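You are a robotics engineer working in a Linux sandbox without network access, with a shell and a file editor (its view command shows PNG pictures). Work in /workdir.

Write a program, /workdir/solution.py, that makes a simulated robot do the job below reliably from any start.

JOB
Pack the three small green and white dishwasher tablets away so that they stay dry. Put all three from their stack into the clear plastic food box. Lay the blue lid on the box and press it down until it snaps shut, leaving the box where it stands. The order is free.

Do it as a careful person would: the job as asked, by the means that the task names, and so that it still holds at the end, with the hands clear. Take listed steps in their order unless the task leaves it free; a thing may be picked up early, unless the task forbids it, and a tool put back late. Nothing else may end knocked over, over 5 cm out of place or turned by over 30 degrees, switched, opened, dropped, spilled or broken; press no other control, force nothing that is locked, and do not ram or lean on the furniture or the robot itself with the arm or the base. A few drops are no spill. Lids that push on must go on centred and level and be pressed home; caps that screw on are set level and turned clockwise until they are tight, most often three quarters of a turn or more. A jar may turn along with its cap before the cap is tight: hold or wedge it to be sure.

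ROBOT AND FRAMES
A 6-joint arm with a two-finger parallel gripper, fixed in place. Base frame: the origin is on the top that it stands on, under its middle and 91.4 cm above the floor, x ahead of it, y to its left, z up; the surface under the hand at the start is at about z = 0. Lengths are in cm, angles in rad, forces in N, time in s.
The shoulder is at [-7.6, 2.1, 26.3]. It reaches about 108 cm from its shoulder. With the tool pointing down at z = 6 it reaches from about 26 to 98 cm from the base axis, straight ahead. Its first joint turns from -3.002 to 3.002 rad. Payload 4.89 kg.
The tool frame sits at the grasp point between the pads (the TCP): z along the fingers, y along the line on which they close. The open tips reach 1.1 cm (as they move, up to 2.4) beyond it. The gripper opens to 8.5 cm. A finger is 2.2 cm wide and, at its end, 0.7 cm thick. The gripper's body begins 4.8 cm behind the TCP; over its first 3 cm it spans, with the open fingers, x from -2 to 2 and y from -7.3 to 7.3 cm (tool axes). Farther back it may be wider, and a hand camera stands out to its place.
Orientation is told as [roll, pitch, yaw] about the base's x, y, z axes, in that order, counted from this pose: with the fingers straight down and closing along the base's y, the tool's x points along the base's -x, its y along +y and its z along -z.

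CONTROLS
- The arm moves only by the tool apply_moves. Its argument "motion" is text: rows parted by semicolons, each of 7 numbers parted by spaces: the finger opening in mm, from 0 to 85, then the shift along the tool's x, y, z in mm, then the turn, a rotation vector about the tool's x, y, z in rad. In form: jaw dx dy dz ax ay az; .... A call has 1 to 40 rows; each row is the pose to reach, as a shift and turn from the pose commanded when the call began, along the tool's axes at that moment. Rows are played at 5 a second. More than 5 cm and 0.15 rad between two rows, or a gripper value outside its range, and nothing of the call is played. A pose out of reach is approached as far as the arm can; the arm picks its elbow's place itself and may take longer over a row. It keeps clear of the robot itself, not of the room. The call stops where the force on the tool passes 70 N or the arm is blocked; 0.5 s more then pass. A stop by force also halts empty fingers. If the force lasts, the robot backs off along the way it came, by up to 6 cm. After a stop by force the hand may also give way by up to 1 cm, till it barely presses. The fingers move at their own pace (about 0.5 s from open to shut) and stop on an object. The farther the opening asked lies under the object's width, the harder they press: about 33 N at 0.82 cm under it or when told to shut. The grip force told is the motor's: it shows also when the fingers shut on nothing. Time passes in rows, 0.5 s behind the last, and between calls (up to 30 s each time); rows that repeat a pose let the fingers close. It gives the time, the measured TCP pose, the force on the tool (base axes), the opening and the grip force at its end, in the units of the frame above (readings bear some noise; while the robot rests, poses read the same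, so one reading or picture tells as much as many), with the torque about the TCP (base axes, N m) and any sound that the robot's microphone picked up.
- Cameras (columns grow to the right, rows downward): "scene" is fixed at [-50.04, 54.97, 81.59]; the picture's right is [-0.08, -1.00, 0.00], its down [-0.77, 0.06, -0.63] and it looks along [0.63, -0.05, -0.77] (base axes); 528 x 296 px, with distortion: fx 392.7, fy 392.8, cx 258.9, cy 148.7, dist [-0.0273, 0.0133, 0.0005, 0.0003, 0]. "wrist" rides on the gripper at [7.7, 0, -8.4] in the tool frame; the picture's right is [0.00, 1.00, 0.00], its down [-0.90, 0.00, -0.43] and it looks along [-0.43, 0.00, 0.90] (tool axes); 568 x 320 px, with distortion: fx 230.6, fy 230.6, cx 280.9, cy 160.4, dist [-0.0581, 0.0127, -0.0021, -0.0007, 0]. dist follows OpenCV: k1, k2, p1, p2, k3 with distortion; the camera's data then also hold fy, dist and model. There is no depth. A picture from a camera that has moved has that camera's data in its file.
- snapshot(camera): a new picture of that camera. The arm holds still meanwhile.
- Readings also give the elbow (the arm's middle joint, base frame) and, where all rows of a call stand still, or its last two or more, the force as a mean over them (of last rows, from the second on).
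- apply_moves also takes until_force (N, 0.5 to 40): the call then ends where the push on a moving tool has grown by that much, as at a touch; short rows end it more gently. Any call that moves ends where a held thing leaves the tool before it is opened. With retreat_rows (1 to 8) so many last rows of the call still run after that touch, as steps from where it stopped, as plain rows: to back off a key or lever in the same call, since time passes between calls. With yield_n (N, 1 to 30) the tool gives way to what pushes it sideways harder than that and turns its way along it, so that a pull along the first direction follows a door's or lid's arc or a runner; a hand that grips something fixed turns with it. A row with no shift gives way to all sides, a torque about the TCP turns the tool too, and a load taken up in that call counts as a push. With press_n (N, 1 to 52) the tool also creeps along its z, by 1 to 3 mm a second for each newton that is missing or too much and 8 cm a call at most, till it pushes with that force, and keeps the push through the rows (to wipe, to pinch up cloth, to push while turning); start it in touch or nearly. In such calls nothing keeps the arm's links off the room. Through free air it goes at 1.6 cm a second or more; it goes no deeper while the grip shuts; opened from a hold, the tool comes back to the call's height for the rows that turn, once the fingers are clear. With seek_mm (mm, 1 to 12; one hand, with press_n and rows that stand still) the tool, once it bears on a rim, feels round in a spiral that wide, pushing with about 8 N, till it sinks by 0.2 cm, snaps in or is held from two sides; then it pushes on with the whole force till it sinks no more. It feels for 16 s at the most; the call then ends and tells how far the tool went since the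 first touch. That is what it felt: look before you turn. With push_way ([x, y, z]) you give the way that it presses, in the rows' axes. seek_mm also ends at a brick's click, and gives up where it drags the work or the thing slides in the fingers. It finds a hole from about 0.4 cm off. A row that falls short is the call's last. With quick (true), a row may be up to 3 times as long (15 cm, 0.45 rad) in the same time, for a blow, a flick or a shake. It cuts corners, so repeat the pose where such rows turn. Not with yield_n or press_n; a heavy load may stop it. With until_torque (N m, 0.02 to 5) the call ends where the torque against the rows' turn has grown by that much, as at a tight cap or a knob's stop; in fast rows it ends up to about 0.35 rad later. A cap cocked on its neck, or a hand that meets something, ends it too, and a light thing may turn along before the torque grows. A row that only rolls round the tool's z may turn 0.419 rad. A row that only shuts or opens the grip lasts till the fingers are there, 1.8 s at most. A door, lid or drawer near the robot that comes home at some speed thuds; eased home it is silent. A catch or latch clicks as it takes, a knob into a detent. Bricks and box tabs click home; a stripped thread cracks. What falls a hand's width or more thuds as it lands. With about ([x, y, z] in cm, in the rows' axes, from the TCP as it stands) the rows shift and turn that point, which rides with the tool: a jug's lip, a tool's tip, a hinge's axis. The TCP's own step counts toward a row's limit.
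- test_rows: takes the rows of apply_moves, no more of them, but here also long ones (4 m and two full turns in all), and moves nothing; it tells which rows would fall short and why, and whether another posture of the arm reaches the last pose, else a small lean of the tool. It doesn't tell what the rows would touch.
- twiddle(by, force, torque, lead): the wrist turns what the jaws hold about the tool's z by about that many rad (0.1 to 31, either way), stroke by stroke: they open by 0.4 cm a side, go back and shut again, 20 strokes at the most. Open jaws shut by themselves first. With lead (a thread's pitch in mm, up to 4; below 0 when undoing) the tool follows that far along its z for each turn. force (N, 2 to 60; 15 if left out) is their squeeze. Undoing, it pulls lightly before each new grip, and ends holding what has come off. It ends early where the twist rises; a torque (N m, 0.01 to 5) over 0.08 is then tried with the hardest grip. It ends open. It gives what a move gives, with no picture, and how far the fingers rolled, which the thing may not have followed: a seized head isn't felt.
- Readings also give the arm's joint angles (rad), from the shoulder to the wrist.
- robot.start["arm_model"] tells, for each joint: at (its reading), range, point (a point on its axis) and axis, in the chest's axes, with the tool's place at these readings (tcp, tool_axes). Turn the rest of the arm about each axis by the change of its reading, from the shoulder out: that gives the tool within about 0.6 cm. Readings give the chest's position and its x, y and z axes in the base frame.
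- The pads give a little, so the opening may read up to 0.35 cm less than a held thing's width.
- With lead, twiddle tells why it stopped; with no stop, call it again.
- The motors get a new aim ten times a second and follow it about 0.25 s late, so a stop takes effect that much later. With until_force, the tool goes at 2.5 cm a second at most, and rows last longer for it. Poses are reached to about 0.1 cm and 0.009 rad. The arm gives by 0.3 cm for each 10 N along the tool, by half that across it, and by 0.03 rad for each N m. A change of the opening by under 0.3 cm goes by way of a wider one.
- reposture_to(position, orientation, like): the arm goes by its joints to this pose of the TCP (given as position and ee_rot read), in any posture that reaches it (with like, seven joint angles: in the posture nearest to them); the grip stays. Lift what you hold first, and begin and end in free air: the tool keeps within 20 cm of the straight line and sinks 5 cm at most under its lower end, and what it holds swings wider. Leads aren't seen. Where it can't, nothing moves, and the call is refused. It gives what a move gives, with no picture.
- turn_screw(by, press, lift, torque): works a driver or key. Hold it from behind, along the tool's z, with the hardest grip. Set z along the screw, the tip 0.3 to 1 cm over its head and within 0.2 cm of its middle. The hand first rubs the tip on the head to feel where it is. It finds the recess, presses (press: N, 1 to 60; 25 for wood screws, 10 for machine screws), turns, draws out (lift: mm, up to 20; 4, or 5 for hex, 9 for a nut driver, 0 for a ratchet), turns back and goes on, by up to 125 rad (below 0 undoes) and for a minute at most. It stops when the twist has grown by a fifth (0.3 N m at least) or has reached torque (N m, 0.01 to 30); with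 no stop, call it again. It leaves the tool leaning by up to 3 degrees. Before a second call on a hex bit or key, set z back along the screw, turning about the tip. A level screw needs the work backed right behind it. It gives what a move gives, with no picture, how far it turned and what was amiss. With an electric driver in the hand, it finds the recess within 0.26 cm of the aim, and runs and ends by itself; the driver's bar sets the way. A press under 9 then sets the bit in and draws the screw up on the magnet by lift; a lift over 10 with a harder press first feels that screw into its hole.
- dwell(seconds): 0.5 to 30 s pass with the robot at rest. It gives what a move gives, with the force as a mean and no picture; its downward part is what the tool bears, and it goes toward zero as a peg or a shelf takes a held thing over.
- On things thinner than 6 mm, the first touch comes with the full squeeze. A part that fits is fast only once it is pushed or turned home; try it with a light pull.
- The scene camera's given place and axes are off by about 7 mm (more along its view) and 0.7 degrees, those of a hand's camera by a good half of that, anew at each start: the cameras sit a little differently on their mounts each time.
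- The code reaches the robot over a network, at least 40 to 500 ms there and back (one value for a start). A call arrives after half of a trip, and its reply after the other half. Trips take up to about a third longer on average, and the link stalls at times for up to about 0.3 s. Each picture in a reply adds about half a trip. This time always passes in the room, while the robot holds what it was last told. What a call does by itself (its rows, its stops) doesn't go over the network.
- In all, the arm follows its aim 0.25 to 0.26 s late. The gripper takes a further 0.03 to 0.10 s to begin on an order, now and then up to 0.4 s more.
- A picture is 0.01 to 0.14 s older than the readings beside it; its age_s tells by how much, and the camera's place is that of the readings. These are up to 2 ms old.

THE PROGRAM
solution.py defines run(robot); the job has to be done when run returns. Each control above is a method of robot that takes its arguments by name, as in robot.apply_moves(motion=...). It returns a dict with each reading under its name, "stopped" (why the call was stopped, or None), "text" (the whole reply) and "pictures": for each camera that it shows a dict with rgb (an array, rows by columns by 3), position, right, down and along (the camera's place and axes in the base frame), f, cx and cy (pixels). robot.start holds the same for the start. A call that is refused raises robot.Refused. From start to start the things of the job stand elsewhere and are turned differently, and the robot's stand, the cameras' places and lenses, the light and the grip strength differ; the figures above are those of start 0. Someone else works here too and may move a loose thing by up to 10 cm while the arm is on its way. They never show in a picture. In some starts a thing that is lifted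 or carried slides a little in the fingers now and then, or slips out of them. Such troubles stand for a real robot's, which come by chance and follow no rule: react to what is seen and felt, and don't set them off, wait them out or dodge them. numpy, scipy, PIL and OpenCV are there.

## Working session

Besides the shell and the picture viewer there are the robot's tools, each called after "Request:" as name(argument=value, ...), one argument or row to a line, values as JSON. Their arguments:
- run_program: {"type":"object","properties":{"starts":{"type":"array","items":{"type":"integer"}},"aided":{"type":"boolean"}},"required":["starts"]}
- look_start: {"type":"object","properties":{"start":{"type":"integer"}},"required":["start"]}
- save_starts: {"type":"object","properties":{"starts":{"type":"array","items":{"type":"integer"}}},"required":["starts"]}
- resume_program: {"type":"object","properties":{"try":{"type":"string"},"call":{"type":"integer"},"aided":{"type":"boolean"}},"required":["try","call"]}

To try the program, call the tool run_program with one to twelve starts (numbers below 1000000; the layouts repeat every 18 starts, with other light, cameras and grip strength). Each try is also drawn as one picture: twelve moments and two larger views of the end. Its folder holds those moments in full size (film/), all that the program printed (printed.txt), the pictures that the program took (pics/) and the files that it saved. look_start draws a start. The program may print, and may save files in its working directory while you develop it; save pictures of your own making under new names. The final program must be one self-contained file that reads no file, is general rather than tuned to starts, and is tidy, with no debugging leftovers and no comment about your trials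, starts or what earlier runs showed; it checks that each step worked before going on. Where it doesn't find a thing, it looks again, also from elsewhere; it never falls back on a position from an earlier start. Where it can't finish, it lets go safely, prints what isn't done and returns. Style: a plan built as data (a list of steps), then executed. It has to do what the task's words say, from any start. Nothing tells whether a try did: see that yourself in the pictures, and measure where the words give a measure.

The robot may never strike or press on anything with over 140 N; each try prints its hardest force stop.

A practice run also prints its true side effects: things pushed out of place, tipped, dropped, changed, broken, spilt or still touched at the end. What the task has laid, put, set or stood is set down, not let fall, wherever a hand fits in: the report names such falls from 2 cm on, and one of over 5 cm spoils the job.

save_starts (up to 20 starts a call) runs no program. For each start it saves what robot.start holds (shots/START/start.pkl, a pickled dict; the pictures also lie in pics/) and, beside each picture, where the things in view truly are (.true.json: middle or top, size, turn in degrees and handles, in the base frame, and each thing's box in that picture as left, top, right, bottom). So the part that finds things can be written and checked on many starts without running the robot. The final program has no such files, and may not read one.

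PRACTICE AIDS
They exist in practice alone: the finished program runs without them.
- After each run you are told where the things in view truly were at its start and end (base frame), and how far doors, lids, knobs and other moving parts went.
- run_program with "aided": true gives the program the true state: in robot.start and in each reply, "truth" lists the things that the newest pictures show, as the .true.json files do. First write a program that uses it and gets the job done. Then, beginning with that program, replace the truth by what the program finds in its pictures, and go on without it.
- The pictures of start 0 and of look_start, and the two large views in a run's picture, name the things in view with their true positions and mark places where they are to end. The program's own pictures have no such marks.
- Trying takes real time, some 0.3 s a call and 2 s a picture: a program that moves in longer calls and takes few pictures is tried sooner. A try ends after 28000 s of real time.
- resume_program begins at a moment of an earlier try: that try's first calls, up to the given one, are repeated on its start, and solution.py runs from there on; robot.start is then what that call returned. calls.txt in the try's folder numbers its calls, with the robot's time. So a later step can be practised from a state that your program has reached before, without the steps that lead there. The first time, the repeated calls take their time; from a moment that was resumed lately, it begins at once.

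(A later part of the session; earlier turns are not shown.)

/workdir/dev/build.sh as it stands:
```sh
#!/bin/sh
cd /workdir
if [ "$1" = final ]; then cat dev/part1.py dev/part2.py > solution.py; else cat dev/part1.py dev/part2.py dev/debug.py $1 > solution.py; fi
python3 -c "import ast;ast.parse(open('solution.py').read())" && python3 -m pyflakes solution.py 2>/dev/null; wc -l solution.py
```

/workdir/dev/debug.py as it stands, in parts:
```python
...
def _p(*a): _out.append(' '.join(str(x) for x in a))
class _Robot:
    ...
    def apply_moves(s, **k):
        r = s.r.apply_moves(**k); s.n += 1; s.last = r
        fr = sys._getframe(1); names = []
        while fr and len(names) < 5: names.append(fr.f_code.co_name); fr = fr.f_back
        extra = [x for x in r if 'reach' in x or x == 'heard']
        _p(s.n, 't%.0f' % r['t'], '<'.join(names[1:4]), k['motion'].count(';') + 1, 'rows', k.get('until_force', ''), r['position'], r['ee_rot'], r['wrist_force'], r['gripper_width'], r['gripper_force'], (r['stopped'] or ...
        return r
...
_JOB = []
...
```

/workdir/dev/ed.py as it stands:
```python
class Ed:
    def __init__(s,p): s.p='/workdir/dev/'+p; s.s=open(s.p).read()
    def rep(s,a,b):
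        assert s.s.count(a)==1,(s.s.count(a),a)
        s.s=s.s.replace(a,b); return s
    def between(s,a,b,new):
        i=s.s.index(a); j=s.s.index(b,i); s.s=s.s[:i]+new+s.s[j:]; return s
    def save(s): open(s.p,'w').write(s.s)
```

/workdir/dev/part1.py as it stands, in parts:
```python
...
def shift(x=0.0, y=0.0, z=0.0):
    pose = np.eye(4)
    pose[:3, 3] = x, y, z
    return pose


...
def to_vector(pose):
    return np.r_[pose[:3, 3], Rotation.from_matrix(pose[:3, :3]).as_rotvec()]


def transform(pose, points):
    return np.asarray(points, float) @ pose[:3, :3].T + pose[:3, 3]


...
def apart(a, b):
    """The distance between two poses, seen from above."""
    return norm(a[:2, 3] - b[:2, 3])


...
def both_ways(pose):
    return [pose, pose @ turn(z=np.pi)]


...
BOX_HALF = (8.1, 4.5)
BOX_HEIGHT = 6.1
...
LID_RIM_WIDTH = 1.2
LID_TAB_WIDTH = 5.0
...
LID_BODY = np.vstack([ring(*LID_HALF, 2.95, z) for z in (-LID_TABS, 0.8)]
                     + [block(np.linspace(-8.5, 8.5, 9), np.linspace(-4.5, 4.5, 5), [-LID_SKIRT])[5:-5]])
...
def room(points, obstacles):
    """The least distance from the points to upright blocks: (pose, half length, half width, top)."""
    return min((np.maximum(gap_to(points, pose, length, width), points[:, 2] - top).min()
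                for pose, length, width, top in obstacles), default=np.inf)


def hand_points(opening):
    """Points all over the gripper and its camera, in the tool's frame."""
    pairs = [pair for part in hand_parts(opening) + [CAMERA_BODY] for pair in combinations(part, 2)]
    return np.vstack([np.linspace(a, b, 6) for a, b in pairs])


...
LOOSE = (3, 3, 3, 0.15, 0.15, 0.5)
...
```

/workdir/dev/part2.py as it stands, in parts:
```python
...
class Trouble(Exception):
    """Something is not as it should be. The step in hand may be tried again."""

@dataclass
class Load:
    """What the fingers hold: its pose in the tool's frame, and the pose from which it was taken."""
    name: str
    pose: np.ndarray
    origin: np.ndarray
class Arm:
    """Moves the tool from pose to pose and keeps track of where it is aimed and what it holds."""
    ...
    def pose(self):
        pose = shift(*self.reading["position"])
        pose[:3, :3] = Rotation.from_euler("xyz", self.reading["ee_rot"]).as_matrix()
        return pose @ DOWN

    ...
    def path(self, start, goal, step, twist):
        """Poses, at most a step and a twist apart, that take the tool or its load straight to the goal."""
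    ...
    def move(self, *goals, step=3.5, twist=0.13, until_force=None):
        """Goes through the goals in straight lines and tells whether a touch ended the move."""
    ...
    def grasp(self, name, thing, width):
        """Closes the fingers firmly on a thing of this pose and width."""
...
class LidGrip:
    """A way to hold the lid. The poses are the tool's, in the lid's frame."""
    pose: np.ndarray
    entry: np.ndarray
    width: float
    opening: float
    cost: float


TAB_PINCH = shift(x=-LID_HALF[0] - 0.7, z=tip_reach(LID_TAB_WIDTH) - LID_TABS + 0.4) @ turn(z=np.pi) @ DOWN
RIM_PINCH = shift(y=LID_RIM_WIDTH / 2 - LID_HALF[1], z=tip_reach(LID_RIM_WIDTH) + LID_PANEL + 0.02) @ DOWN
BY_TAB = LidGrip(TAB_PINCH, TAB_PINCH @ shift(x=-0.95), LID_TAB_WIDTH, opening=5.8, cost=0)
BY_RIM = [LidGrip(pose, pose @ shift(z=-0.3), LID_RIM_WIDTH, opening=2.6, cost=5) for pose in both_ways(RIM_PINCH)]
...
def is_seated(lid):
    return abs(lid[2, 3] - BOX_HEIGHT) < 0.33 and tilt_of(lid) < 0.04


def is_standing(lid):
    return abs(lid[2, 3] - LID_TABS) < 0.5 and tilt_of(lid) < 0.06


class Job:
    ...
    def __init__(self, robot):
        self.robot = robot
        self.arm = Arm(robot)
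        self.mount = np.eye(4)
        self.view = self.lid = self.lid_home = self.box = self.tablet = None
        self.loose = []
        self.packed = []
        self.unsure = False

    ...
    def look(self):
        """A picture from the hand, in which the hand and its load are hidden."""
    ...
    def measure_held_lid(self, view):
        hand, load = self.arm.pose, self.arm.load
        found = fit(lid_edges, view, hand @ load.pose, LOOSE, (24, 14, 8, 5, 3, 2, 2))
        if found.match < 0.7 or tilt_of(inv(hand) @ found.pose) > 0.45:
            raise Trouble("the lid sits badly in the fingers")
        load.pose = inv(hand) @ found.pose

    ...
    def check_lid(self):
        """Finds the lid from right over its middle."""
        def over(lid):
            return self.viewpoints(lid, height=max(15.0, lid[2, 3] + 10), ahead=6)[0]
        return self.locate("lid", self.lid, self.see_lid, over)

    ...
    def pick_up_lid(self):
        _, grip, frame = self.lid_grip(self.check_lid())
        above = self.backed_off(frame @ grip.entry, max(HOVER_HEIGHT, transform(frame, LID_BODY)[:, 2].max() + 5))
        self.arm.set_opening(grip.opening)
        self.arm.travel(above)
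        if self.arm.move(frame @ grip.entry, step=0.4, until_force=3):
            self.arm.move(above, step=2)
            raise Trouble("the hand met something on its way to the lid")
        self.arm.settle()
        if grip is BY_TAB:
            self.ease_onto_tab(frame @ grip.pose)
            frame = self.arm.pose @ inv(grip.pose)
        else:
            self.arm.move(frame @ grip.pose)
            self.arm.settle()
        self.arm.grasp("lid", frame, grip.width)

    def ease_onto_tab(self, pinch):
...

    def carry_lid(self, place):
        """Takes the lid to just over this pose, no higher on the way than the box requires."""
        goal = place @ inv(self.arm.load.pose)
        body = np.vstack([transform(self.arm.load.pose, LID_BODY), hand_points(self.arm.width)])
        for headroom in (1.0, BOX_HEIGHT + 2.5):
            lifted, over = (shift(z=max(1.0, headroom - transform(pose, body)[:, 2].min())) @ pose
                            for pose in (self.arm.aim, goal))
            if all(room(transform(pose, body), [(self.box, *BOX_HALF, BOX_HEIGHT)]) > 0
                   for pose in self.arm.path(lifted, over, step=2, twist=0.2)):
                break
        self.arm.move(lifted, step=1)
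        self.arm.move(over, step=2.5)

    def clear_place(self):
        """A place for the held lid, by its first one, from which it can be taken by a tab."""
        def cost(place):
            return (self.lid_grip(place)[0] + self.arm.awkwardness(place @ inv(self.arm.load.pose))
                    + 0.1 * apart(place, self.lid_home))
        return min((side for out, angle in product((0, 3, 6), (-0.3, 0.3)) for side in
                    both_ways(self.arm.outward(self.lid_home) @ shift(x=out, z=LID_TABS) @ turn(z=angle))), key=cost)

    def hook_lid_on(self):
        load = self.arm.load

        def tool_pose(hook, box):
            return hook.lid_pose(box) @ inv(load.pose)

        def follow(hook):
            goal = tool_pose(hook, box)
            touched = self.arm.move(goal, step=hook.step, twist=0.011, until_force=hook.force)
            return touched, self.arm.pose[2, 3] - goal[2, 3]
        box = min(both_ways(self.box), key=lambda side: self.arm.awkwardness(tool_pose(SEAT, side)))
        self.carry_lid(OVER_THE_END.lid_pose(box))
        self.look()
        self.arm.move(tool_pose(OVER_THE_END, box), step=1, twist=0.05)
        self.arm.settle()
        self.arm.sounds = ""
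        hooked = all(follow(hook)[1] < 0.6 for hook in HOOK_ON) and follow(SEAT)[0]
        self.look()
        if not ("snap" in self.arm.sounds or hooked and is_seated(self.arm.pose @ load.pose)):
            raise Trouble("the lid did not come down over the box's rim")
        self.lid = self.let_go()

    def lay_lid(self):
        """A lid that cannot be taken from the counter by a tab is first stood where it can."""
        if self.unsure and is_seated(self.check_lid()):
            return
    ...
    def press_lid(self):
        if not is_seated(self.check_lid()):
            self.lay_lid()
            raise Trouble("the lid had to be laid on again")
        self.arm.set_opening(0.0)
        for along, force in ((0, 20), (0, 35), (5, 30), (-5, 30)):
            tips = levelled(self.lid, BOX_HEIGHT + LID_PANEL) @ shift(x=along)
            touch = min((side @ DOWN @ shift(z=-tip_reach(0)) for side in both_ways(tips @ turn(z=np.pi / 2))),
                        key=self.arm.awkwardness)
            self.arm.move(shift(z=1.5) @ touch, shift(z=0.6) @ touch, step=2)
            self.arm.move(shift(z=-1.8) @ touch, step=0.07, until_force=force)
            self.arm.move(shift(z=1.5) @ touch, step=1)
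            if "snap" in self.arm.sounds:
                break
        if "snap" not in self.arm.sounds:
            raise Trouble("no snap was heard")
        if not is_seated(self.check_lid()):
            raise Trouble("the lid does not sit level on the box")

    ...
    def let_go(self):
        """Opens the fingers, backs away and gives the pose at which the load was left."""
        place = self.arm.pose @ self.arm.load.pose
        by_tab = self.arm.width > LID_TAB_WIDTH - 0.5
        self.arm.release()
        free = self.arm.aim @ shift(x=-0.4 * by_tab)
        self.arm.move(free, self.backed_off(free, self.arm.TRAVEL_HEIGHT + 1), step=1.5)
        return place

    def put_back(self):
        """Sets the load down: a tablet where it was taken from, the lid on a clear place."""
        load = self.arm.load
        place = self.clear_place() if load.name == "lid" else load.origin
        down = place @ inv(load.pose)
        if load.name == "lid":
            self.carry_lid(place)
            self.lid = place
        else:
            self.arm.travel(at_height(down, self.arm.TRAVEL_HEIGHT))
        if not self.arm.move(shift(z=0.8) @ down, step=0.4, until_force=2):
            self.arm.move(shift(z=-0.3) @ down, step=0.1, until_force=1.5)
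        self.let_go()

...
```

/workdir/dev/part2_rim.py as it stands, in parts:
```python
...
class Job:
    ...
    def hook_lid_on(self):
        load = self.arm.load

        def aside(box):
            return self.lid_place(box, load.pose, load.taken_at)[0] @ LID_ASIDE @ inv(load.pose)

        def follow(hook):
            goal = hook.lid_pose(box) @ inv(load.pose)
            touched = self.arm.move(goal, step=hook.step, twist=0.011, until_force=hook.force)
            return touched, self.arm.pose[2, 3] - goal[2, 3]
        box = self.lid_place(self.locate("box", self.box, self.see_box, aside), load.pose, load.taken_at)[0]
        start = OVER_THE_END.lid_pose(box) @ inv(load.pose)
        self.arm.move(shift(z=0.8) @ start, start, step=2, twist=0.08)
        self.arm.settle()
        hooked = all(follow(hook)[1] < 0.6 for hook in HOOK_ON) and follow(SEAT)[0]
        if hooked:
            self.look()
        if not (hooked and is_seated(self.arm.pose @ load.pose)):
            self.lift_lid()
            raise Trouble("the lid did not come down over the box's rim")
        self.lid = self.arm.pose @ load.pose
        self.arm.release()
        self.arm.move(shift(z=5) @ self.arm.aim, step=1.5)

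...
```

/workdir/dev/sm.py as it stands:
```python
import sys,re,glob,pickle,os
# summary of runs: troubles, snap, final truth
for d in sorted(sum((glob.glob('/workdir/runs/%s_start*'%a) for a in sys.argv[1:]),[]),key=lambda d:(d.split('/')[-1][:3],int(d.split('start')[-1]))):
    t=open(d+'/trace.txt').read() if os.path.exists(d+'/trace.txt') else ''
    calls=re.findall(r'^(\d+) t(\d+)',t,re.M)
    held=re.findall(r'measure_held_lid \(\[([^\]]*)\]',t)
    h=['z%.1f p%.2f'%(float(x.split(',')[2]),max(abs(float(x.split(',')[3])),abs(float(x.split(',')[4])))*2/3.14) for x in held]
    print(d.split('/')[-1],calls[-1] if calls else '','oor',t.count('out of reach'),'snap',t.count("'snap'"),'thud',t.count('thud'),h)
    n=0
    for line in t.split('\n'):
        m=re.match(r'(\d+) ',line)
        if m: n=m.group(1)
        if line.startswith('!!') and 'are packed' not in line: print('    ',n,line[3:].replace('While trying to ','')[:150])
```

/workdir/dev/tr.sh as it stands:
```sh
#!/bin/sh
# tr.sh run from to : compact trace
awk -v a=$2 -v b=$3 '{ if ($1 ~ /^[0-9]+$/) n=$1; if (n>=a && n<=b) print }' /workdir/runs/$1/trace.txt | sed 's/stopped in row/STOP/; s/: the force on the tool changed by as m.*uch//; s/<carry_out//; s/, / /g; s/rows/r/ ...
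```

```bash
cd /workdir/dev; python3 - <<'E'
from ed import Ed
e=Ed('part2.py')
e.rep('''    """A way to hold the lid. The poses are the tool's, in the lid's frame."""
    pose: np.ndarray
    entry: np.ndarray
    width: float
    opening: float
    cost: float
''','''    """A way to hold the lid: the tool's poses in the lid's frame, and how far the lid can shift in it."""
    pose: np.ndarray
    entry: np.ndarray
    width: float
    opening: float
    play: tuple
    cost: float
''')
e.between("BY_TAB = LidGrip","\n\n\n@dataclass\nclass Hook",'''BY_TAB = LidGrip(TAB_PINCH, TAB_PINCH @ shift(x=-0.95), LID_TAB_WIDTH, 5.8, (0.3, 0.01, 2, 0.001, 0.15, 0.002), cost=0)
BY_RIM = [LidGrip(pose, pose @ shift(z=-0.3), LID_RIM_WIDTH, 2.6, LOOSE, cost=5) for pose in both_ways(RIM_PINCH)]''')
e.rep("self.view = self.lid = self.lid_home = self.box = self.tablet = None","self.view = self.lid = self.lid_home = self.grip = self.box = self.tablet = None")
e.rep("hand @ load.pose, LOOSE, (24,","hand @ load.pose, self.grip.play, (24,")
e.rep('''            frame = self.arm.pose @ inv(grip.pose)
        else:''','''        else:''')
e.rep('''        self.arm.grasp("lid", frame, grip.width)
''','''        self.arm.grasp("lid", self.arm.pose @ inv(grip.pose) if grip is BY_TAB else frame, grip.width)
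        self.grip = grip
''')
e.between("    def carry_lid(self","    def clear_place(self",'''    def carry_lid(self, place, watchful=True):
        """Lifts the lid no higher than the way requires, turns it and brings it just over this pose."""
        arm, load = self.arm, self.arm.load

        def raised(lid, headroom):
            return shift(z=max(1.0, headroom - transform(lid, LID_BODY)[:, 2].min())) @ lid

        def is_free(pose):
            body = np.vstack([transform(pose @ load.pose, LID_BODY), transform(pose, hand_points(arm.width))])
            return room(body, [(self.box, *BOX_HALF, BOX_HEIGHT)]) > 0
        low = [raised(lid, 1.0) @ inv(load.pose) for lid in (arm.aim @ load.pose, place)]
        headroom = 1.0 if is_standing(place) and all(map(is_free, arm.path(*low, 2, 0.2))) else BOX_HEIGHT + 2.5
        arm.move(raised(arm.aim @ load.pose, headroom) @ inv(load.pose), step=1)
        if watchful:
            self.look()
        arm.move(raised(place, headroom) @ inv(load.pose), step=2.5)

''')
e.rep("Lifts the lid no higher than the way requires, turns it and brings it just over this pose.","Lifts the lid no higher than the way requires, checks the grip and brings it just over this pose.")
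e.rep('''        if not ("snap" in self.arm.sounds or hooked and is_seated(self.arm.pose @ load.pose)):
            raise''','''        lid = self.arm.pose @ load.pose
        if not ("snap" in self.arm.sounds or hooked and lid[2, 3] < BOX_HEIGHT + 0.7):
            raise''')
e.rep("            self.carry_lid(place)\n","            self.carry_lid(place, watchful=False)\n")
e.rep('''        by_tab = self.arm.width > LID_TAB_WIDTH - 0.5
''','''        by_tab = self.arm.load.name == "lid" and self.grip is BY_TAB
''')
e.rep('''        self.lid = self.let_go()

''','''        self.lid = self.let_go()
        if not is_seated(self.check_lid()):
            raise Trouble("the lid does not sit level on the box")

''')
e.rep('''        if not is_seated(self.check_lid()):
            self.lay_lid()
            raise Trouble("the lid had to be laid on again")
''','''        if self.unsure:
            self.lay_lid()
''')
e.save()
E
cat > x5.py <<'E'


# practice only: open the fingers in mid-carry to rehearse recoveries
import random
_play = Arm.play
_DROP = {'left': DROPS}
def _dropping(self, poses, openings, until_force=None):
    job = _JOB[0]
    if self.load and self.load.name == WHAT and _DROP['left'] and until_force is None and job.box is not None:
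        rng = _DROP.setdefault('rng', random.Random(int(abs(self.robot.start['position'][1]) * 1000 + self.robot.start['pictures']['wrist']['f'] * 100) + SEED))
        want = _DROP.setdefault('want', rng.uniform(*RANGE))
        d = [apart(p @ self.load.pose, job.box) for p in poses]
        k = next((i for i, x in enumerate(d) if x < want and poses[i][2, 3] > 8), None)
        if k is not None and len(poses) > 2 and max(d) - min(d) > 1:
            _DROP['left'] -= 1; del _DROP['want']
            _p('!! DROP at %.1f from the box' % d[k])
            poses = poses[:k + 1] + [poses[k]] * 3
            self.reading = self.robot.apply_moves(motion="; ".join(" ".join(f"{v:.5f}" for v in np.r_[10 * (o if i < k else self.width + 0.8), to_vector(inv(self.aim) @ p) * [10, 10, 10, 1, 1, 1]]) for i, (p, o) in enumerate(zip(poses, [self.opening] * 99))))
            self.aim = poses[-1]; self.opening = self.width
            name, self.load = self.load.name, None
            raise Trouble(f"the {name} is no longer in the fingers")
    return _play(self, poses, openings, until_force)
Arm.play = _dropping
E
(echo; echo "WHAT='lid'; DROPS=3; RANGE=(2,15); SEED=0"; cat x5.py) > x5a.py; cd ..; dev/build.sh dev/x5a.py
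```

```text
1233 solution.py
```

Request:
run_program(
  starts=[10,11,14,16],
  aided=true,
)

```text
start 10: the program ran to its end; ended at 463 s after 258 calls; force stops 0; side effects: none; picture: runs/022_start10/film.png
truly, at the start (base frame, cm): dishwasher tablet middle [4.0, 45.0, 4.0], turned -90.0 degrees; food box top [3.0, 62.3, 0.4], turned -72.0 degrees; dishwasher tablet middle [4.0, 45.0, 2.4], turned -90.0 degrees; dishwasher tablet middle [4.0, 45.0, 0.8], turned -90.0 degrees; food box middle [3.0, 62.3, 3.0], turned -72.0 degrees; dish brush middle [19.5, 32.0, 2.0], turned -87.0 degrees; teacup middle [31.5, 43.5, 3.1], turned 160.0 degrees; dinner plate middle [29.5, 63.5, 1.3], turned -90.0 degrees
truly, at the end (base frame, cm): 
truly, parts that move: kitchen scale tare button slides from 0 (shut) to 2 (open) mm: -0 at the start, -0 to -0 on the way, -0 at the end; end drawer slides from 0 (shut) to 420 (open) mm: 0 at the start, 0 to 0 on the way, 0 at the end; dial turns from 0 (shut) to 355 (open) degrees: 0 at the start, 0 to 0 on the way, 0 at the end; top drawer slides from 0 (shut) to 420 (open) mm: 0 at the start, 0 to 0 on the way, 0 at the end; kettle switch turns from 0 (shut) to 14 (open) degrees: 0 at the start, 0 to 0 on the way, 0 at the end; kettle lid turns from 0 (shut) to 82 (open) degrees: -0 at the start, -0 to -0 on the way, -0 at the end
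While trying to put tablet 3 of 3 into the box: the fingers closed to 1.4 cm, not on the tablet.
While trying to lay the lid on the box: the lid is no longer in the fingers.
While trying to lay the lid on the box: the lid is no longer in the fingers.
While trying to lay the lid on the box: the hand met something on its way to the lid.
While trying to lay the lid on the box: the lid is no longer in the fingers.
While trying to lay the lid on the box: the fingers closed to 0.3 cm, not on the lid.
While trying to lay the lid on the box: the fingers closed to 0.0 cm, not on the lid.
While trying to lay the lid on the box: the fingers closed to 0.0 cm, not on the lid.
While trying to lay the lid on the box: the fingers closed to 0.0 cm, not on the lid.
While trying to lay the lid on the box: the fingers closed to 0.0 cm, not on the lid.
While trying to lay the lid on the box: the fingers closed to 0.0 cm, not on the lid.
Not done: lay the lid on the box; press the lid until it snaps shut

start 11: the program ran to its end; ended at 460 s after 246 calls; force stops 0; side effects: none; picture: runs/022_start11/film.png
truly, at the start (base frame, cm): dishwasher tablet middle [4.0, 45.0, 4.0], turned -90.0 degrees; food box top [0.2, 64.2, 0.4], turned -151.0 degrees; dishwasher tablet middle [4.0, 45.0, 2.4], turned -90.0 degrees; dishwasher tablet middle [4.0, 45.0, 0.8], turned -90.0 degrees; food box middle [0.2, 64.2, 3.0], turned -151.0 degrees
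truly, at the end (base frame, cm): dishwasher tablet middle [-3.7, 61.7, 1.2], turned -65.0 degrees; food box middle [0.7, 63.6, 3.0], turned -156.0 degrees; lid middle [0.7, 63.6, 5.9], turned -156.0 degrees; dinner plate middle [29.5, 63.5, 1.3], turned -90.0 degrees; cereal bowl middle [25.0, 86.0, 3.4], turned -90.0 degrees; dishwasher program dial middle [-7.2, 69.8, -13.7], turned to 0.0 degrees (shut 0.0, open 240.0); dishwasher power button middle [-6.3, 75.8, -14.3], slid to -0.0 (shut 0.0, open 0.2); teacup middle [31.5, 43.5, 3.1], turned 160.0 degrees; dish brush middle [19.5, 32.0, 2.0], turned -87.0 degrees; dishwasher start button middle [-6.3, 41.8, -14.3], slid to -0.0 (shut 0.0, open 0.2)
truly, parts that move: dishwasher program dial turns from 0 (shut) to 240 (open) degrees: 0 at the start, 0 to 0 on the way, 0 at the end; dishwasher power button slides from 0 (shut) to 2 (open) mm: -0 at the start, -0 to -0 on the way, -0 at the end; kitchen scale tare button slides from 0 (shut) to 2 (open) mm: -0 at the start, -0 to -0 on the way, -0 at the end; end drawer slides from 0 (shut) to 420 (open) mm: 0 at the start, 0 to 0 on the way, 0 at the end; dishwasher start button slides from 0 (shut) to 2 (open) mm: -0 at the start, -0 to -0 on the way, -0 at the end; top drawer slides from 0 (shut) to 420 (open) mm: 0 at the start, 0 to 0 on the way, 0 at the end; kettle switch turns from 0 (shut) to 14 (open) degrees: 0 at the start, 0 to 0 on the way, 0 at the end; dial turns from 0 (shut) to 355 (open) degrees: 0 at the start, 0 to 0 on the way, 0 at the end
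While trying to lay the lid on the box: the lid is no longer in the fingers.
While trying to lay the lid on the box: the lid is no longer in the fingers.
While trying to lay the lid on the box: row 1 steps farther than a row can; nothing moved.
While trying to lay the lid on the box: row 1 steps farther than a row can; nothing moved.
While trying to lay the lid on the box: row 1 steps farther than a row can; nothing moved.
While trying to lay the lid on the box: row 1 steps farther than a row can; nothing moved.
While trying to lay the lid on the box: row 1 steps farther than a row can; nothing moved.
While trying to lay the lid on the box: the lid is no longer in the fingers.
While trying to lay the lid on the box: the fingers closed to 3.8 cm, not on the lid.
The tablets are packed and the lid is shut.

start 14: the program ran to its end; ended at 415 s after 234 calls; force stops 0; side effects: none; picture: runs/022_start14/film.png
truly, at the start (base frame, cm): dishwasher tablet middle [31.1, 32.5, 4.0], turned -135.0 degrees; food box top [46.7, 50.3, 0.4], turned 90.0 degrees; dishwasher tablet middle [31.1, 32.5, 2.4], turned -135.0 degrees; dishwasher tablet middle [31.1, 32.5, 0.8], turned -135.0 degrees; food box middle [46.7, 50.3, 3.0], turned 90.0 degrees
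truly, at the end (base frame, cm): dishwasher tablet middle [46.4, 54.5, 1.2], turned -180.0 degrees; food box middle [46.4, 49.9, 3.0], turned 90.0 degrees; lid middle [46.4, 49.9, 5.9], turned -90.0 degrees; cereal bowl middle [74.9, 46.7, 3.4], turned -135.0 degrees; dinner plate middle [62.2, 27.6, 1.3], turned -135.0 degrees; dishwasher program dial middle [40.7, 58.0, -13.7], turned to 0.0 degrees (shut 0.0, open 240.0); dishwasher power button middle [45.5, 61.6, -14.3], slid to -0.0 (shut 0.0, open 0.2); teaspoon middle [82.7, 55.9, 0.7], turned -38.0 degrees; teacup middle [49.5, 12.0, 3.1], turned 115.0 degrees; tumbler middle [82.0, 31.1, 4.6], turned -135.0 degrees
truly, parts that move: dishwasher program dial turns from 0 (shut) to 240 (open) degrees: 0 at the start, 0 to 0 on the way, 0 at the end; dishwasher power button slides from 0 (shut) to 2 (open) mm: -0 at the start, -0 to -0 on the way, -0 at the end; kitchen scale tare button slides from 0 (shut) to 2 (open) mm: -0 at the start, -0 to -0 on the way, -0 at the end; end drawer slides from 0 (shut) to 420 (open) mm: 0 at the start, 0 to 0 on the way, 0 at the end; dial turns from 0 (shut) to 355 (open) degrees: 0 at the start, 0 to 0 on the way, 0 at the end; top drawer slides from 0 (shut) to 420 (open) mm: 0 at the start, 0 to 0 on the way, 0 at the end; kettle switch turns from 0 (shut) to 14 (open) degrees: 0 at the start, 0 to 0 on the way, 0 at the end
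While trying to lay the lid on the box: the lid is no longer in the fingers.
While trying to lay the lid on the box: the lid is no longer in the fingers.
While trying to lay the lid on the box: the lid is no longer in the fingers.
While trying to lay the lid on the box: the hand met something on its way to the lid.
The tablets are packed and the lid is shut.

start 16: the program ran to its end; ended at 443 s after 234 calls; force stops 0; side effects: none; picture: runs/022_start16/film.png
truly, at the start (base frame, cm): dishwasher tablet middle [4.0, 40.0, 4.0], turned -90.0 degrees; food box top [-0.1, 53.0, 0.4], turned -161.0 degrees; dishwasher tablet middle [4.0, 40.0, 2.4], turned -90.0 degrees; dishwasher tablet middle [4.0, 40.0, 0.8], turned -90.0 degrees; food box middle [-0.1, 53.0, 3.0], turned -161.0 degrees; teacup middle [31.5, 38.5, 3.1], turned 160.0 degrees; kettle lid middle [55.1, 63.4, 21.5], turned to -0.0 degrees (shut 0.0, open 82.0); kettle switch middle [45.4, 58.2, 3.8], turned to 0.0 degrees (shut 0.0, open 14.0); mug middle [32.5, 25.0, 4.8], turned 110.0 degrees; kettle middle [55.0, 60.6, 11.4], turned -90.0 degrees; dinner plate middle [29.5, 58.5, 1.3], turned -90.0 degrees; sheet of paper middle [55.0, 28.8, 0.0], its own corners [[42.8, 16.0, 0.1], [64.3, 13.8, 0.1], [67.2, 41.5, 0.0], [45.7, 43.8, 0.0]], 100% lying open; dish brush middle [19.5, 27.0, 2.0], turned -87.0 degrees; kettle base middle [55.0, 63.8, 1.2], turned -90.0 degrees; tumbler middle [41.0, 75.0, 4.6], turned -90.0 degrees; sponge middle [31.5, 10.0, 1.6]
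truly, at the end (base frame, cm): dishwasher tablet middle [-5.0, 51.2, 1.2], turned -70.0 degrees; food box top [-0.5, 52.6, 0.4], turned -162.0 degrees; dishwasher tablet middle [3.9, 54.0, 1.2], turned -73.0 degrees; dishwasher tablet middle [-0.6, 52.7, 1.2], turned -71.0 degrees; food box middle [-0.5, 52.6, 3.0], turned -162.0 degrees; lid middle [-2.3, 58.8, 4.1], turned 17.0 degrees; dinner plate middle [29.5, 58.5, 1.3], turned -90.0 degrees; cereal bowl middle [25.0, 81.0, 3.4], turned -90.0 degrees; teacup middle [31.5, 38.5, 3.1], turned 160.0 degrees; tumbler middle [41.0, 75.0, 4.6], turned -90.0 degrees; kettle switch middle [45.4, 58.2, 3.8], turned to 0.0 degrees (shut 0.0, open 14.0); dish brush middle [19.5, 27.0, 2.0], turned -87.0 degrees
truly, parts that move: kettle lid turns from 0 (shut) to 82 (open) degrees: -0 at the start, -0 to -0 on the way, -0 at the end; kettle switch turns from 0 (shut) to 14 (open) degrees: 0 at the start, 0 to 0 on the way, 0 at the end; kitchen scale tare button slides from 0 (shut) to 2 (open) mm: -0 at the start, -0 to -0 on the way, -0 at the end; end drawer slides from 0 (shut) to 420 (open) mm: 0 at the start, 0 to 0 on the way, 0 at the end
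While trying to lay the lid on the box: the lid is no longer in the fingers.
While trying to lay the lid on the box: the lid is no longer in the fingers.
While trying to lay the lid on the box: the hand met something on its way to the lid.
While trying to lay the lid on the box: the fingers closed to 5.4 cm, not on the lid.
While trying to lay the lid on the box: the fingers closed to 5.4 cm, not on the lid.
While trying to lay the lid on the box: the lid is no longer in the fingers.
While trying to lay the lid on the box: the fingers closed to 3.8 cm, not on the lid.
While trying to lay the lid on the box: the fingers closed to 3.8 cm, not on the lid.
While trying to lay the lid on the box: the fingers closed to 3.8 cm, not on the lid.
While trying to lay the lid on the box: the fingers closed to 3.8 cm, not on the lid.
Not done: lay the lid on the box; press the lid until it snaps shut
```

```bash
cd /workdir; python3 dev/sm.py 022
```

```text
022_start10 ('258', '462') oor 1 snap 0 thud 0 ['z-0.5 p0.01', 'z-0.6 p0.01']
     61 put tablet 3 of 3 into the box: the fingers closed to 1.4 cm, not on the tablet.
     99 DROP at 10.8 from the box
     100 lay the lid on the box: the lid is no longer in the fingers.
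     136 DROP at 8.3 from the box
     137 lay the lid on the box: the lid is no longer in the fingers.
     148 lay the lid on the box: the hand met something on its way to the lid.
     165 DROP at 9.5 from the box
     166 lay the lid on the box: the lid is no longer in the fingers.
     180 lay the lid on the box: the fingers closed to 0.3 cm, not on the lid.
     198 lay the lid on the box: the fingers closed to 0.0 cm, not on the lid.
     213 lay the lid on the box: the fingers closed to 0.0 cm, not on the lid.
     229 lay the lid on the box: the fingers closed to 0.0 cm, not on the lid.
     243 lay the lid on the box: the fingers closed to 0.0 cm, not on the lid.
     257 lay the lid on the box: the fingers closed to 0.0 cm, not on the lid.
     258 Not done: lay the lid on the box; press the lid until it snaps shut
022_start11 ('241', '460') oor 7 snap 1 thud 0 ['z-0.6 p0.00', 'z-0.5 p0.01', 'z-0.6 p0.00', 'z-0.6 p0.00', 'z-0.6 p0.00', 'z-0.6 p0.00']
     91 DROP at 11.0 from the box
     92 lay the lid on the box: the lid is no longer in the fingers.
     112 DROP at 7.3 from the box
     113 lay the lid on the box: the lid is no longer in the fingers.
     131 lay the lid on the box: row 1 steps farther than a row can; nothing moved.
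     133 lay the lid on the box: row 1 steps farther than a row can; nothing moved.
     135 lay the lid on the box: row 1 steps farther than a row can; nothing moved.
     137 lay the lid on the box: row 1 steps farther than a row can; nothing moved.
     139 lay the lid on the box: row 1 steps farther than a row can; nothing moved.
     166 DROP at 3.7 from the box
     167 lay the lid on the box: the lid is no longer in the fingers.
     184 lay the lid on the box: the fingers closed to 3.8 cm, not on the lid.
022_start14 ('234', '415') oor 0 snap 1 thud 0 ['z-0.6 p0.01', 'z-0.6 p0.00', 'z-0.6 p0.00', 'z-0.6 p0.00', 'z-0.6 p0.01']
     105 DROP at 1.0 from the box
     106 lay the lid on the box: the lid is no longer in the fingers.
     123 DROP at 6.1 from the box
     124 lay the lid on the box: the lid is no longer in the fingers.
     157 DROP at 5.8 from the box
     158 lay the lid on the box: the lid is no longer in the fingers.
     169 lay the lid on the box: the hand met something on its way to the lid.
022_start16 ('234', '443') oor 0 snap 0 thud 0 ['z-0.6 p0.00']
     82 DROP at 2.4 from the box
     83 lay the lid on the box: the lid is no longer in the fingers.
     97 DROP at 5.7 from the box
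     98 lay the lid on the box: the lid is no longer in the fingers.
     112 lay the lid on the box: the hand met something on its way to the lid.
     129 lay the lid on the box: the fingers closed to 5.4 cm, not on the lid.
     144 lay the lid on the box: the fingers closed to 5.4 cm, not on the lid.
     161 DROP at 8.1 from the box
     162 lay the lid on the box: the lid is no longer in the fingers.
     177 lay the lid on the box: the fingers closed to 3.8 cm, not on the lid.
     197 lay the lid on the box: the fingers closed to 3.8 cm, not on the lid.
     215 lay the lid on the box: the fingers closed to 3.8 cm, not on the lid.
     233 lay the lid on the box: the fingers closed to 3.8 cm, not on the lid.
     234 Not done: lay the lid on the box; press the lid until it snaps shut
```

```bash
cd /workdir; cl() { grep "PIC\|see_lid\|!!\|grasp\|STOP\|reach" | grep -v "follow\|put_back" | sed 's/dish \[[^]]*\] [-0-9.]* t[0-9]* | //g; s/<lay_lid//; s/<hook_lid_on//; s/move<//; s/<<genexpr>//; s/While trying to lay the lid on the box//; s/wrist food//' | cut -c1-150; }; echo 10; dev/tr.sh 022_start10 137 215 400 | cl; echo 16; dev/tr.sh 022_start16 98 200 400 | cl; echo 11;  dev/tr.sh 022_start11 113 142 400 | cl
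```

```text
10
!! : the lid is no longer in the fingers.
140 PIC 29  [3.0 62.5 3.0] -72.0 t0 | lid [7.4 70.7 3.8] -55.0 t40
     see_lid (7.56 70.53 3.49 y-54.5 t38.1)
142 PIC 30  [3.0 62.5 3.0] -72.0 t0 | lid [7.4 70.7 3.8] -55.0 t40
     see_lid (7.61 70.75 3.23 y-55.0 t37.9)
144 PIC 31  [3.0 62.5 3.0] -72.0 t0 | lid [7.4 70.7 3.8] -55.0 t40
     see_lid (7.85 70.77 2.46 y-55.0 t35.4)
147 t274 _dropping<pick_up_lid 11 r 3 [7.01 70.19 8.55] [0.615 0.005 2.185] [1.0 0.4 0.6] 2.58 0.0 STOP 10  
!! : the hand met something on its way to the lid.
151 PIC 32  [2.9 62.4 3.0] -71.0 t0 | lid [7.3 70.7 3.8] -55.0 t40
     see_lid (6.90 70.27 2.72 y-54.5 t14.9)
153 PIC 33  [2.9 62.4 3.0] -71.0 t0 | lid [7.3 70.7 3.8] -55.0 t40
     see_lid (7.26 70.57 3.66 y-54.8 t36.5)
155 PIC 34  [2.9 62.4 3.0] -71.0 t0 | lid [7.3 70.7 3.8] -55.0 t40
     see_lid (7.34 70.60 3.74 y-54.6 t38.1)
157 t289 _dropping<travel 19 r  [6.79 80.43 12.75] [0.548 -0.005 2.443] [0.6 -0.5 -1.1] 5.72 0.1  [('out of reach approached as far as the arm can' 'r
164 t305 _dropping<grasp<pick_up_lid 4 r  [2.58 77.96 4.1] [0.663 0.005 2.189] [-0.2 0.9 -0.4] 5.02 38.2  
!! DROP at 9.5 from the box
!! : the lid is no longer in the fingers.
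169 PIC 35  [2.9 62.4 3.0] -71.0 t0 | lid [10.4 77.0 0.8] -25.0 t180
     see_lid (10.42 76.90 1.33 y-25.3 t0.0)
171 PIC 36  [2.9 62.4 3.0] -71.0 t0 | lid [10.4 77.0 0.8] -25.0 t180
     see_lid (10.41 76.95 1.17 y-25.3 t0.0)
173 PIC 37  [2.9 62.4 3.0] -71.0 t0 | lid [10.4 77.0 0.8] -25.0 t180
     see_lid (10.41 76.95 1.13 y-25.2 t0.0)
179 t333 _dropping<grasp<pick_up_lid 4 r  [12.23 80.86 3.95] [0.003 -0.002 -0.443] [-0.8 -0.4 0.4] 0.26 34.3  
180 t335 _dropping<set_opening<grasp 3 r  [12.23 80.86 3.95] [0.003 -0.002 -0.443] [0.3 -0.7 0.0] 1.25 0.0  
!! : the fingers closed to 0.3 cm not on the lid.
183 PIC 38 wrist 
     see_lid (10.13 76.52 1.35 y-25.5 t0.0)
185 PIC 39 wrist 
     see_lid (10.20 76.55 1.17 y-25.3 t0.0)
187 PIC 40 wrist 
     see_lid (10.21 76.55 1.17 y-25.6 t0.0)
197 t360 _dropping<grasp<pick_up_lid 4 r  [12.03 80.43 4.06] [-0.002 -0.002 2.695] [0.9 0.4 1.0] 0.0 32.3  
198 t361 _dropping<set_opening<grasp 3 r  [12.03 80.43 4.09] [-0.002 -0.002 2.695] [-0.3 0.6 1.3] 0.97 0.0  
!! : the fingers closed to 0.0 cm not on the lid.
201 PIC 41  [2.9 62.4 3.0] -71.0 t0 | lid [9.7 75.5 0.8] -25.0 t180
     see_lid (9.67 75.58 1.90 y-25.2 t0.0)
203 PIC 42  [2.9 62.4 3.0] -71.0 t0 | lid [9.7 75.5 0.8] -25.0 t180
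     see_lid (9.66 75.46 1.12 y-25.5 t0.0)
205 PIC 43  [2.9 62.4 3.0] -71.0 t0 | lid [9.7 75.5 0.8] -25.0 t180
     see_lid (9.67 75.49 1.15 y-25.5 t0.0)
212 t385 _dropping<grasp<pick_up_lid 4 r  [11.49 79.37 4.05] [0.001 0.0 2.696] [0.9 0.0 1.5] 0.0 30.3  
213 t386 _dropping<set_opening<grasp 3 r  [11.5 79.39 4.07] [0.001 0.0 2.696] [0.3 -0.6 3.0] 1.0 0.6  
!! : the fingers closed to 0.0 cm not on the lid.
16
!! : the lid is no longer in the fingers.
101 PIC 23  [-0.5 53.0 3.0] -161.0 t0 | lid [-0.9 60.2 4.0] 11.0 t44
     see_lid None
104 PIC 24  [-0.5 53.0 3.0] -161.0 t0 | lid [-0.9 60.2 4.0] 11.0 t44
     see_lid (-1.21 60.61 0.64 y11.1 t34.3)
106 PIC 25  [-0.5 53.0 3.0] -161.0 t0 | lid [-0.9 60.2 4.0] 11.0 t44
     see_lid (-0.94 61.16 -0.10 y10.4 t31.1)
108 PIC 26  [-0.5 53.0 3.0] -161.0 t0 | lid [-0.9 60.2 4.0] 11.0 t44
     see_lid (-1.09 60.55 2.35 y10.7 t38.7)
111 t214 _dropping<pick_up_lid 12 r 3 [-0.99 60.08 8.62] [-0.674 0.002 0.189] [-0.4 0.9 1.5] 2.59 0.4 STOP 10  
!! : the hand met something on its way to the lid.
115 PIC 27  [-0.5 53.0 3.0] -161.0 t0 | lid [-0.9 60.4 3.9] 10.0 t42
     see_lid (-0.52 59.82 -0.39 y10.1 t0.0)
117 PIC 28  [-0.5 53.0 3.0] -161.0 t0 | lid [-0.9 60.4 3.9] 10.0 t42
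     see_lid (-0.80 59.66 2.79 y10.3 t13.3)
119 PIC 29  [-0.5 53.0 3.0] -161.0 t0 | lid [-0.9 60.4 3.9] 10.0 t42
     see_lid (-0.79 59.64 2.75 y10.3 t13.0)
128 t243 _dropping<grasp<pick_up_lid 4 r  [7.96 61.38 3.28] [-0.231 0.007 0.18] [0.1 -0.3 0.5] 5.36 21.9  
129 t245 _dropping<set_opening<grasp 3 r  [7.96 61.37 3.27] [-0.231 0.007 0.18] [0.4 0.1 -1.0] 6.35 0.0  
!! : the fingers closed to 5.4 cm not on the lid.
132 PIC 30  [-0.5 52.9 3.0] -161.0 t0 | lid [-1.2 60.3 3.9] 11.0 t43
     see_lid (-1.19 60.22 1.93 y10.6 t33.9)
134 PIC 31  [-0.5 52.9 3.0] -161.0 t0 | lid [-1.2 60.3 3.9] 11.0 t43
     see_lid (-1.12 59.58 2.90 y10.9 t17.0)
136 PIC 32  [-0.5 52.9 3.0] -161.0 t0 | lid [-1.2 60.3 3.9] 11.0 t43
     see_lid (-1.07 59.51 2.78 y11.0 t12.7)
143 t271 _dropping<grasp<pick_up_lid 4 r  [7.59 61.35 3.35] [-0.225 0.0 0.189] [-0.8 0.3 -0.5] 5.39 22.1  
144 t272 _dropping<set_opening<grasp 3 r  [7.59 61.35 3.35] [-0.225 0.0 0.189] [-0.1 -0.2 -0.4] 6.44 0.1  
!! : the fingers closed to 5.4 cm not on the lid.
147 PIC 33  [-0.6 52.8 3.0] -161.0 t0 | lid [-1.6 60.1 4.0] 12.0 t43
     see_lid (-1.27 59.25 0.60 y12.8 t24.8)
149 PIC 34  [-0.6 52.8 3.0] -161.0 t0 | lid [-1.6 60.1 4.0] 12.0 t43
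     see_lid (-1.46 59.28 2.76 y11.6 t10.5)
151 PIC 35  [-0.6 52.8 3.0] -161.0 t0 | lid [-1.6 60.1 4.0] 12.0 t43
     see_lid (-1.43 59.28 2.76 y11.6 t11.1)
160 t300 _dropping<grasp<pick_up_lid 4 r  [7.21 61.13 3.29] [-0.195 0.009 0.201] [0.3 -0.1 0.9] 5.31 23.3  
!! DROP at 8.1 from the box
!! : the lid is no longer in the fingers.
165 PIC 36  [-0.6 52.7 3.0] -162.0 t0 | lid [-2.2 59.0 4.1] 16.0 t46
     see_lid (-1.87 58.04 0.93 y16.5 t23.7)
167 PIC 37  [-0.6 52.7 3.0] -162.0 t0 | lid [-2.2 59.0 4.1] 16.0 t46
     see_lid (-1.90 58.05 3.09 y15.5 t0.0)
169 PIC 38  [-0.6 52.7 3.0] -162.0 t0 | lid [-2.2 59.0 4.1] 16.0 t46
     see_lid (-1.92 58.06 3.08 y15.5 t0.0)
176 t334 _dropping<grasp<pick_up_lid 4 r  [-10.42 55.62 3.82] [0.003 0.002 -2.873] [-1.3 0.3 2.5] 3.84 0.4  
177 t336 _dropping<set_opening<grasp 3 r  [-10.44 55.63 3.71] [-0.002 -0.005 -2.873] [0.4 0.0 0.1] 4.85 0.0  
!! : the fingers closed to 3.8 cm not on the lid.
180 PIC 39  [0.0 52.8 3.0] -162.0 t0 | lid [-1.4 59.4 4.1] 14.0 t45
     see_lid (-1.28 58.85 -0.65 y10.6 t38.5)
182 PIC 40  [0.0 52.8 3.0] -162.0 t0 | lid [-1.4 59.4 4.1] 14.0 t45
     see_lid None
184 PIC 41  [0.0 52.8 3.0] -162.0 t0 | lid [-1.4 59.4 4.1] 14.0 t45
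     see_lid None
186 PIC 42  [0.0 52.8 3.0] -162.0 t0 | lid [-1.4 59.4 4.1] 14.0 t45
     see_lid (-1.15 58.43 1.46 y14.7 t11.9)
188 PIC 43  [0.0 52.8 3.0] -162.0 t0 | lid [-1.4 59.4 4.1] 14.0 t45
     see_lid (-1.26 58.45 2.68 y14.1 t7.2)
190 PIC 44  [0.0 52.8 3.0] -162.0 t0 | lid [-1.4 59.4 4.1] 14.0 t45
     see_lid (-1.25 58.47 2.71 y14.1 t7.5)
196 t370 _dropping<grasp<pick_up_lid 4 r  [7.3 60.71 3.28] [-0.131 0.002 0.251] [0.1 -0.1 1.1] 3.83 0.5  
197 t371 _dropping<set_opening<grasp 3 r  [7.29 60.71 3.28] [-0.131 0.002 0.251] [-0.1 0.5 0.2] 4.83 0.1  
!! : the fingers closed to 3.8 cm not on the lid.
200 PIC 45  [-0.1 52.7 3.0] -162.0 t0 | lid [-2.2 59.0 4.1] 18.0 t46
     see_lid (-2.08 58.03 1.24 y20.3 t28.0)
11
!! : the lid is no longer in the fingers.
116 PIC 25  [0.2 63.7 3.0] -156.0 t0 | lid [1.9 72.4 3.8] 10.0 t40
     see_lid (1.80 71.72 0.85 y10.8 t0.0)
118 PIC 26  [0.2 63.7 3.0] -156.0 t0 | lid [1.9 72.4 3.8] 10.0 t40
     see_lid (1.91 72.58 3.42 y10.3 t38.6)
120 PIC 27  [0.2 63.7 3.0] -156.0 t0 | lid [1.9 72.4 3.8] 10.0 t40
     see_lid (2.00 72.61 3.43 y10.7 t38.4)
122 t219 _dropping<travel 19 r  [-7.58 76.75 12.49] [0.553 -0.004 3.067] [0.4 0.1 -0.2] 5.79 0.0  [('out of reach approached as far as the arm can' 'r
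129 t234 _dropping<grasp<pick_up_lid 4 r  [-6.82 71.48 4.02] [0.674 -0.002 -2.962] [0.3 0.8 0.6] 5.09 37.1  
131 t239 _dropping<carry_lid 22 r  [-6.6 74.95 13.47] [0.626 0.0 3.032] [0.9 0.5 -0.8] 5.09 37.5  [('out of reach approached as far as the arm can' 'r
!! : row 1 steps farther than a row can; nothing moved.
133 t241 _dropping<carry_lid 22 r  [-6.63 75.02 14.57] [0.623 -0.003 3.021] [0.1 -1.0 0.0] 5.09 36.9  [('out of reach approached as far as the arm can
!! : row 1 steps farther than a row can; nothing moved.
135 t245 _dropping<carry_lid 22 r  [-6.43 75.47 15.35] [0.607 -0.003 2.967] [0.7 0.1 -1.2] 5.09 37.1  [('out of reach approached as far as the arm can
!! : row 1 steps farther than a row can; nothing moved.
137 t248 _dropping<carry_lid 22 r  [-6.19 76.47 16.02] [0.586 -0.01 2.855] [-0.1 0.5 0.0] 5.09 37.4  [('out of reach approached as far as the arm can'
!! : row 1 steps farther than a row can; nothing moved.
139 t250 _dropping<carry_lid 22 r  [-5.9 77.02 16.77] [0.573 -0.009 2.796] [-0.9 -0.1 -1.1] 5.09 37.3  [('out of reach approached as far as the arm ca
!! : row 1 steps farther than a row can; nothing moved.
```

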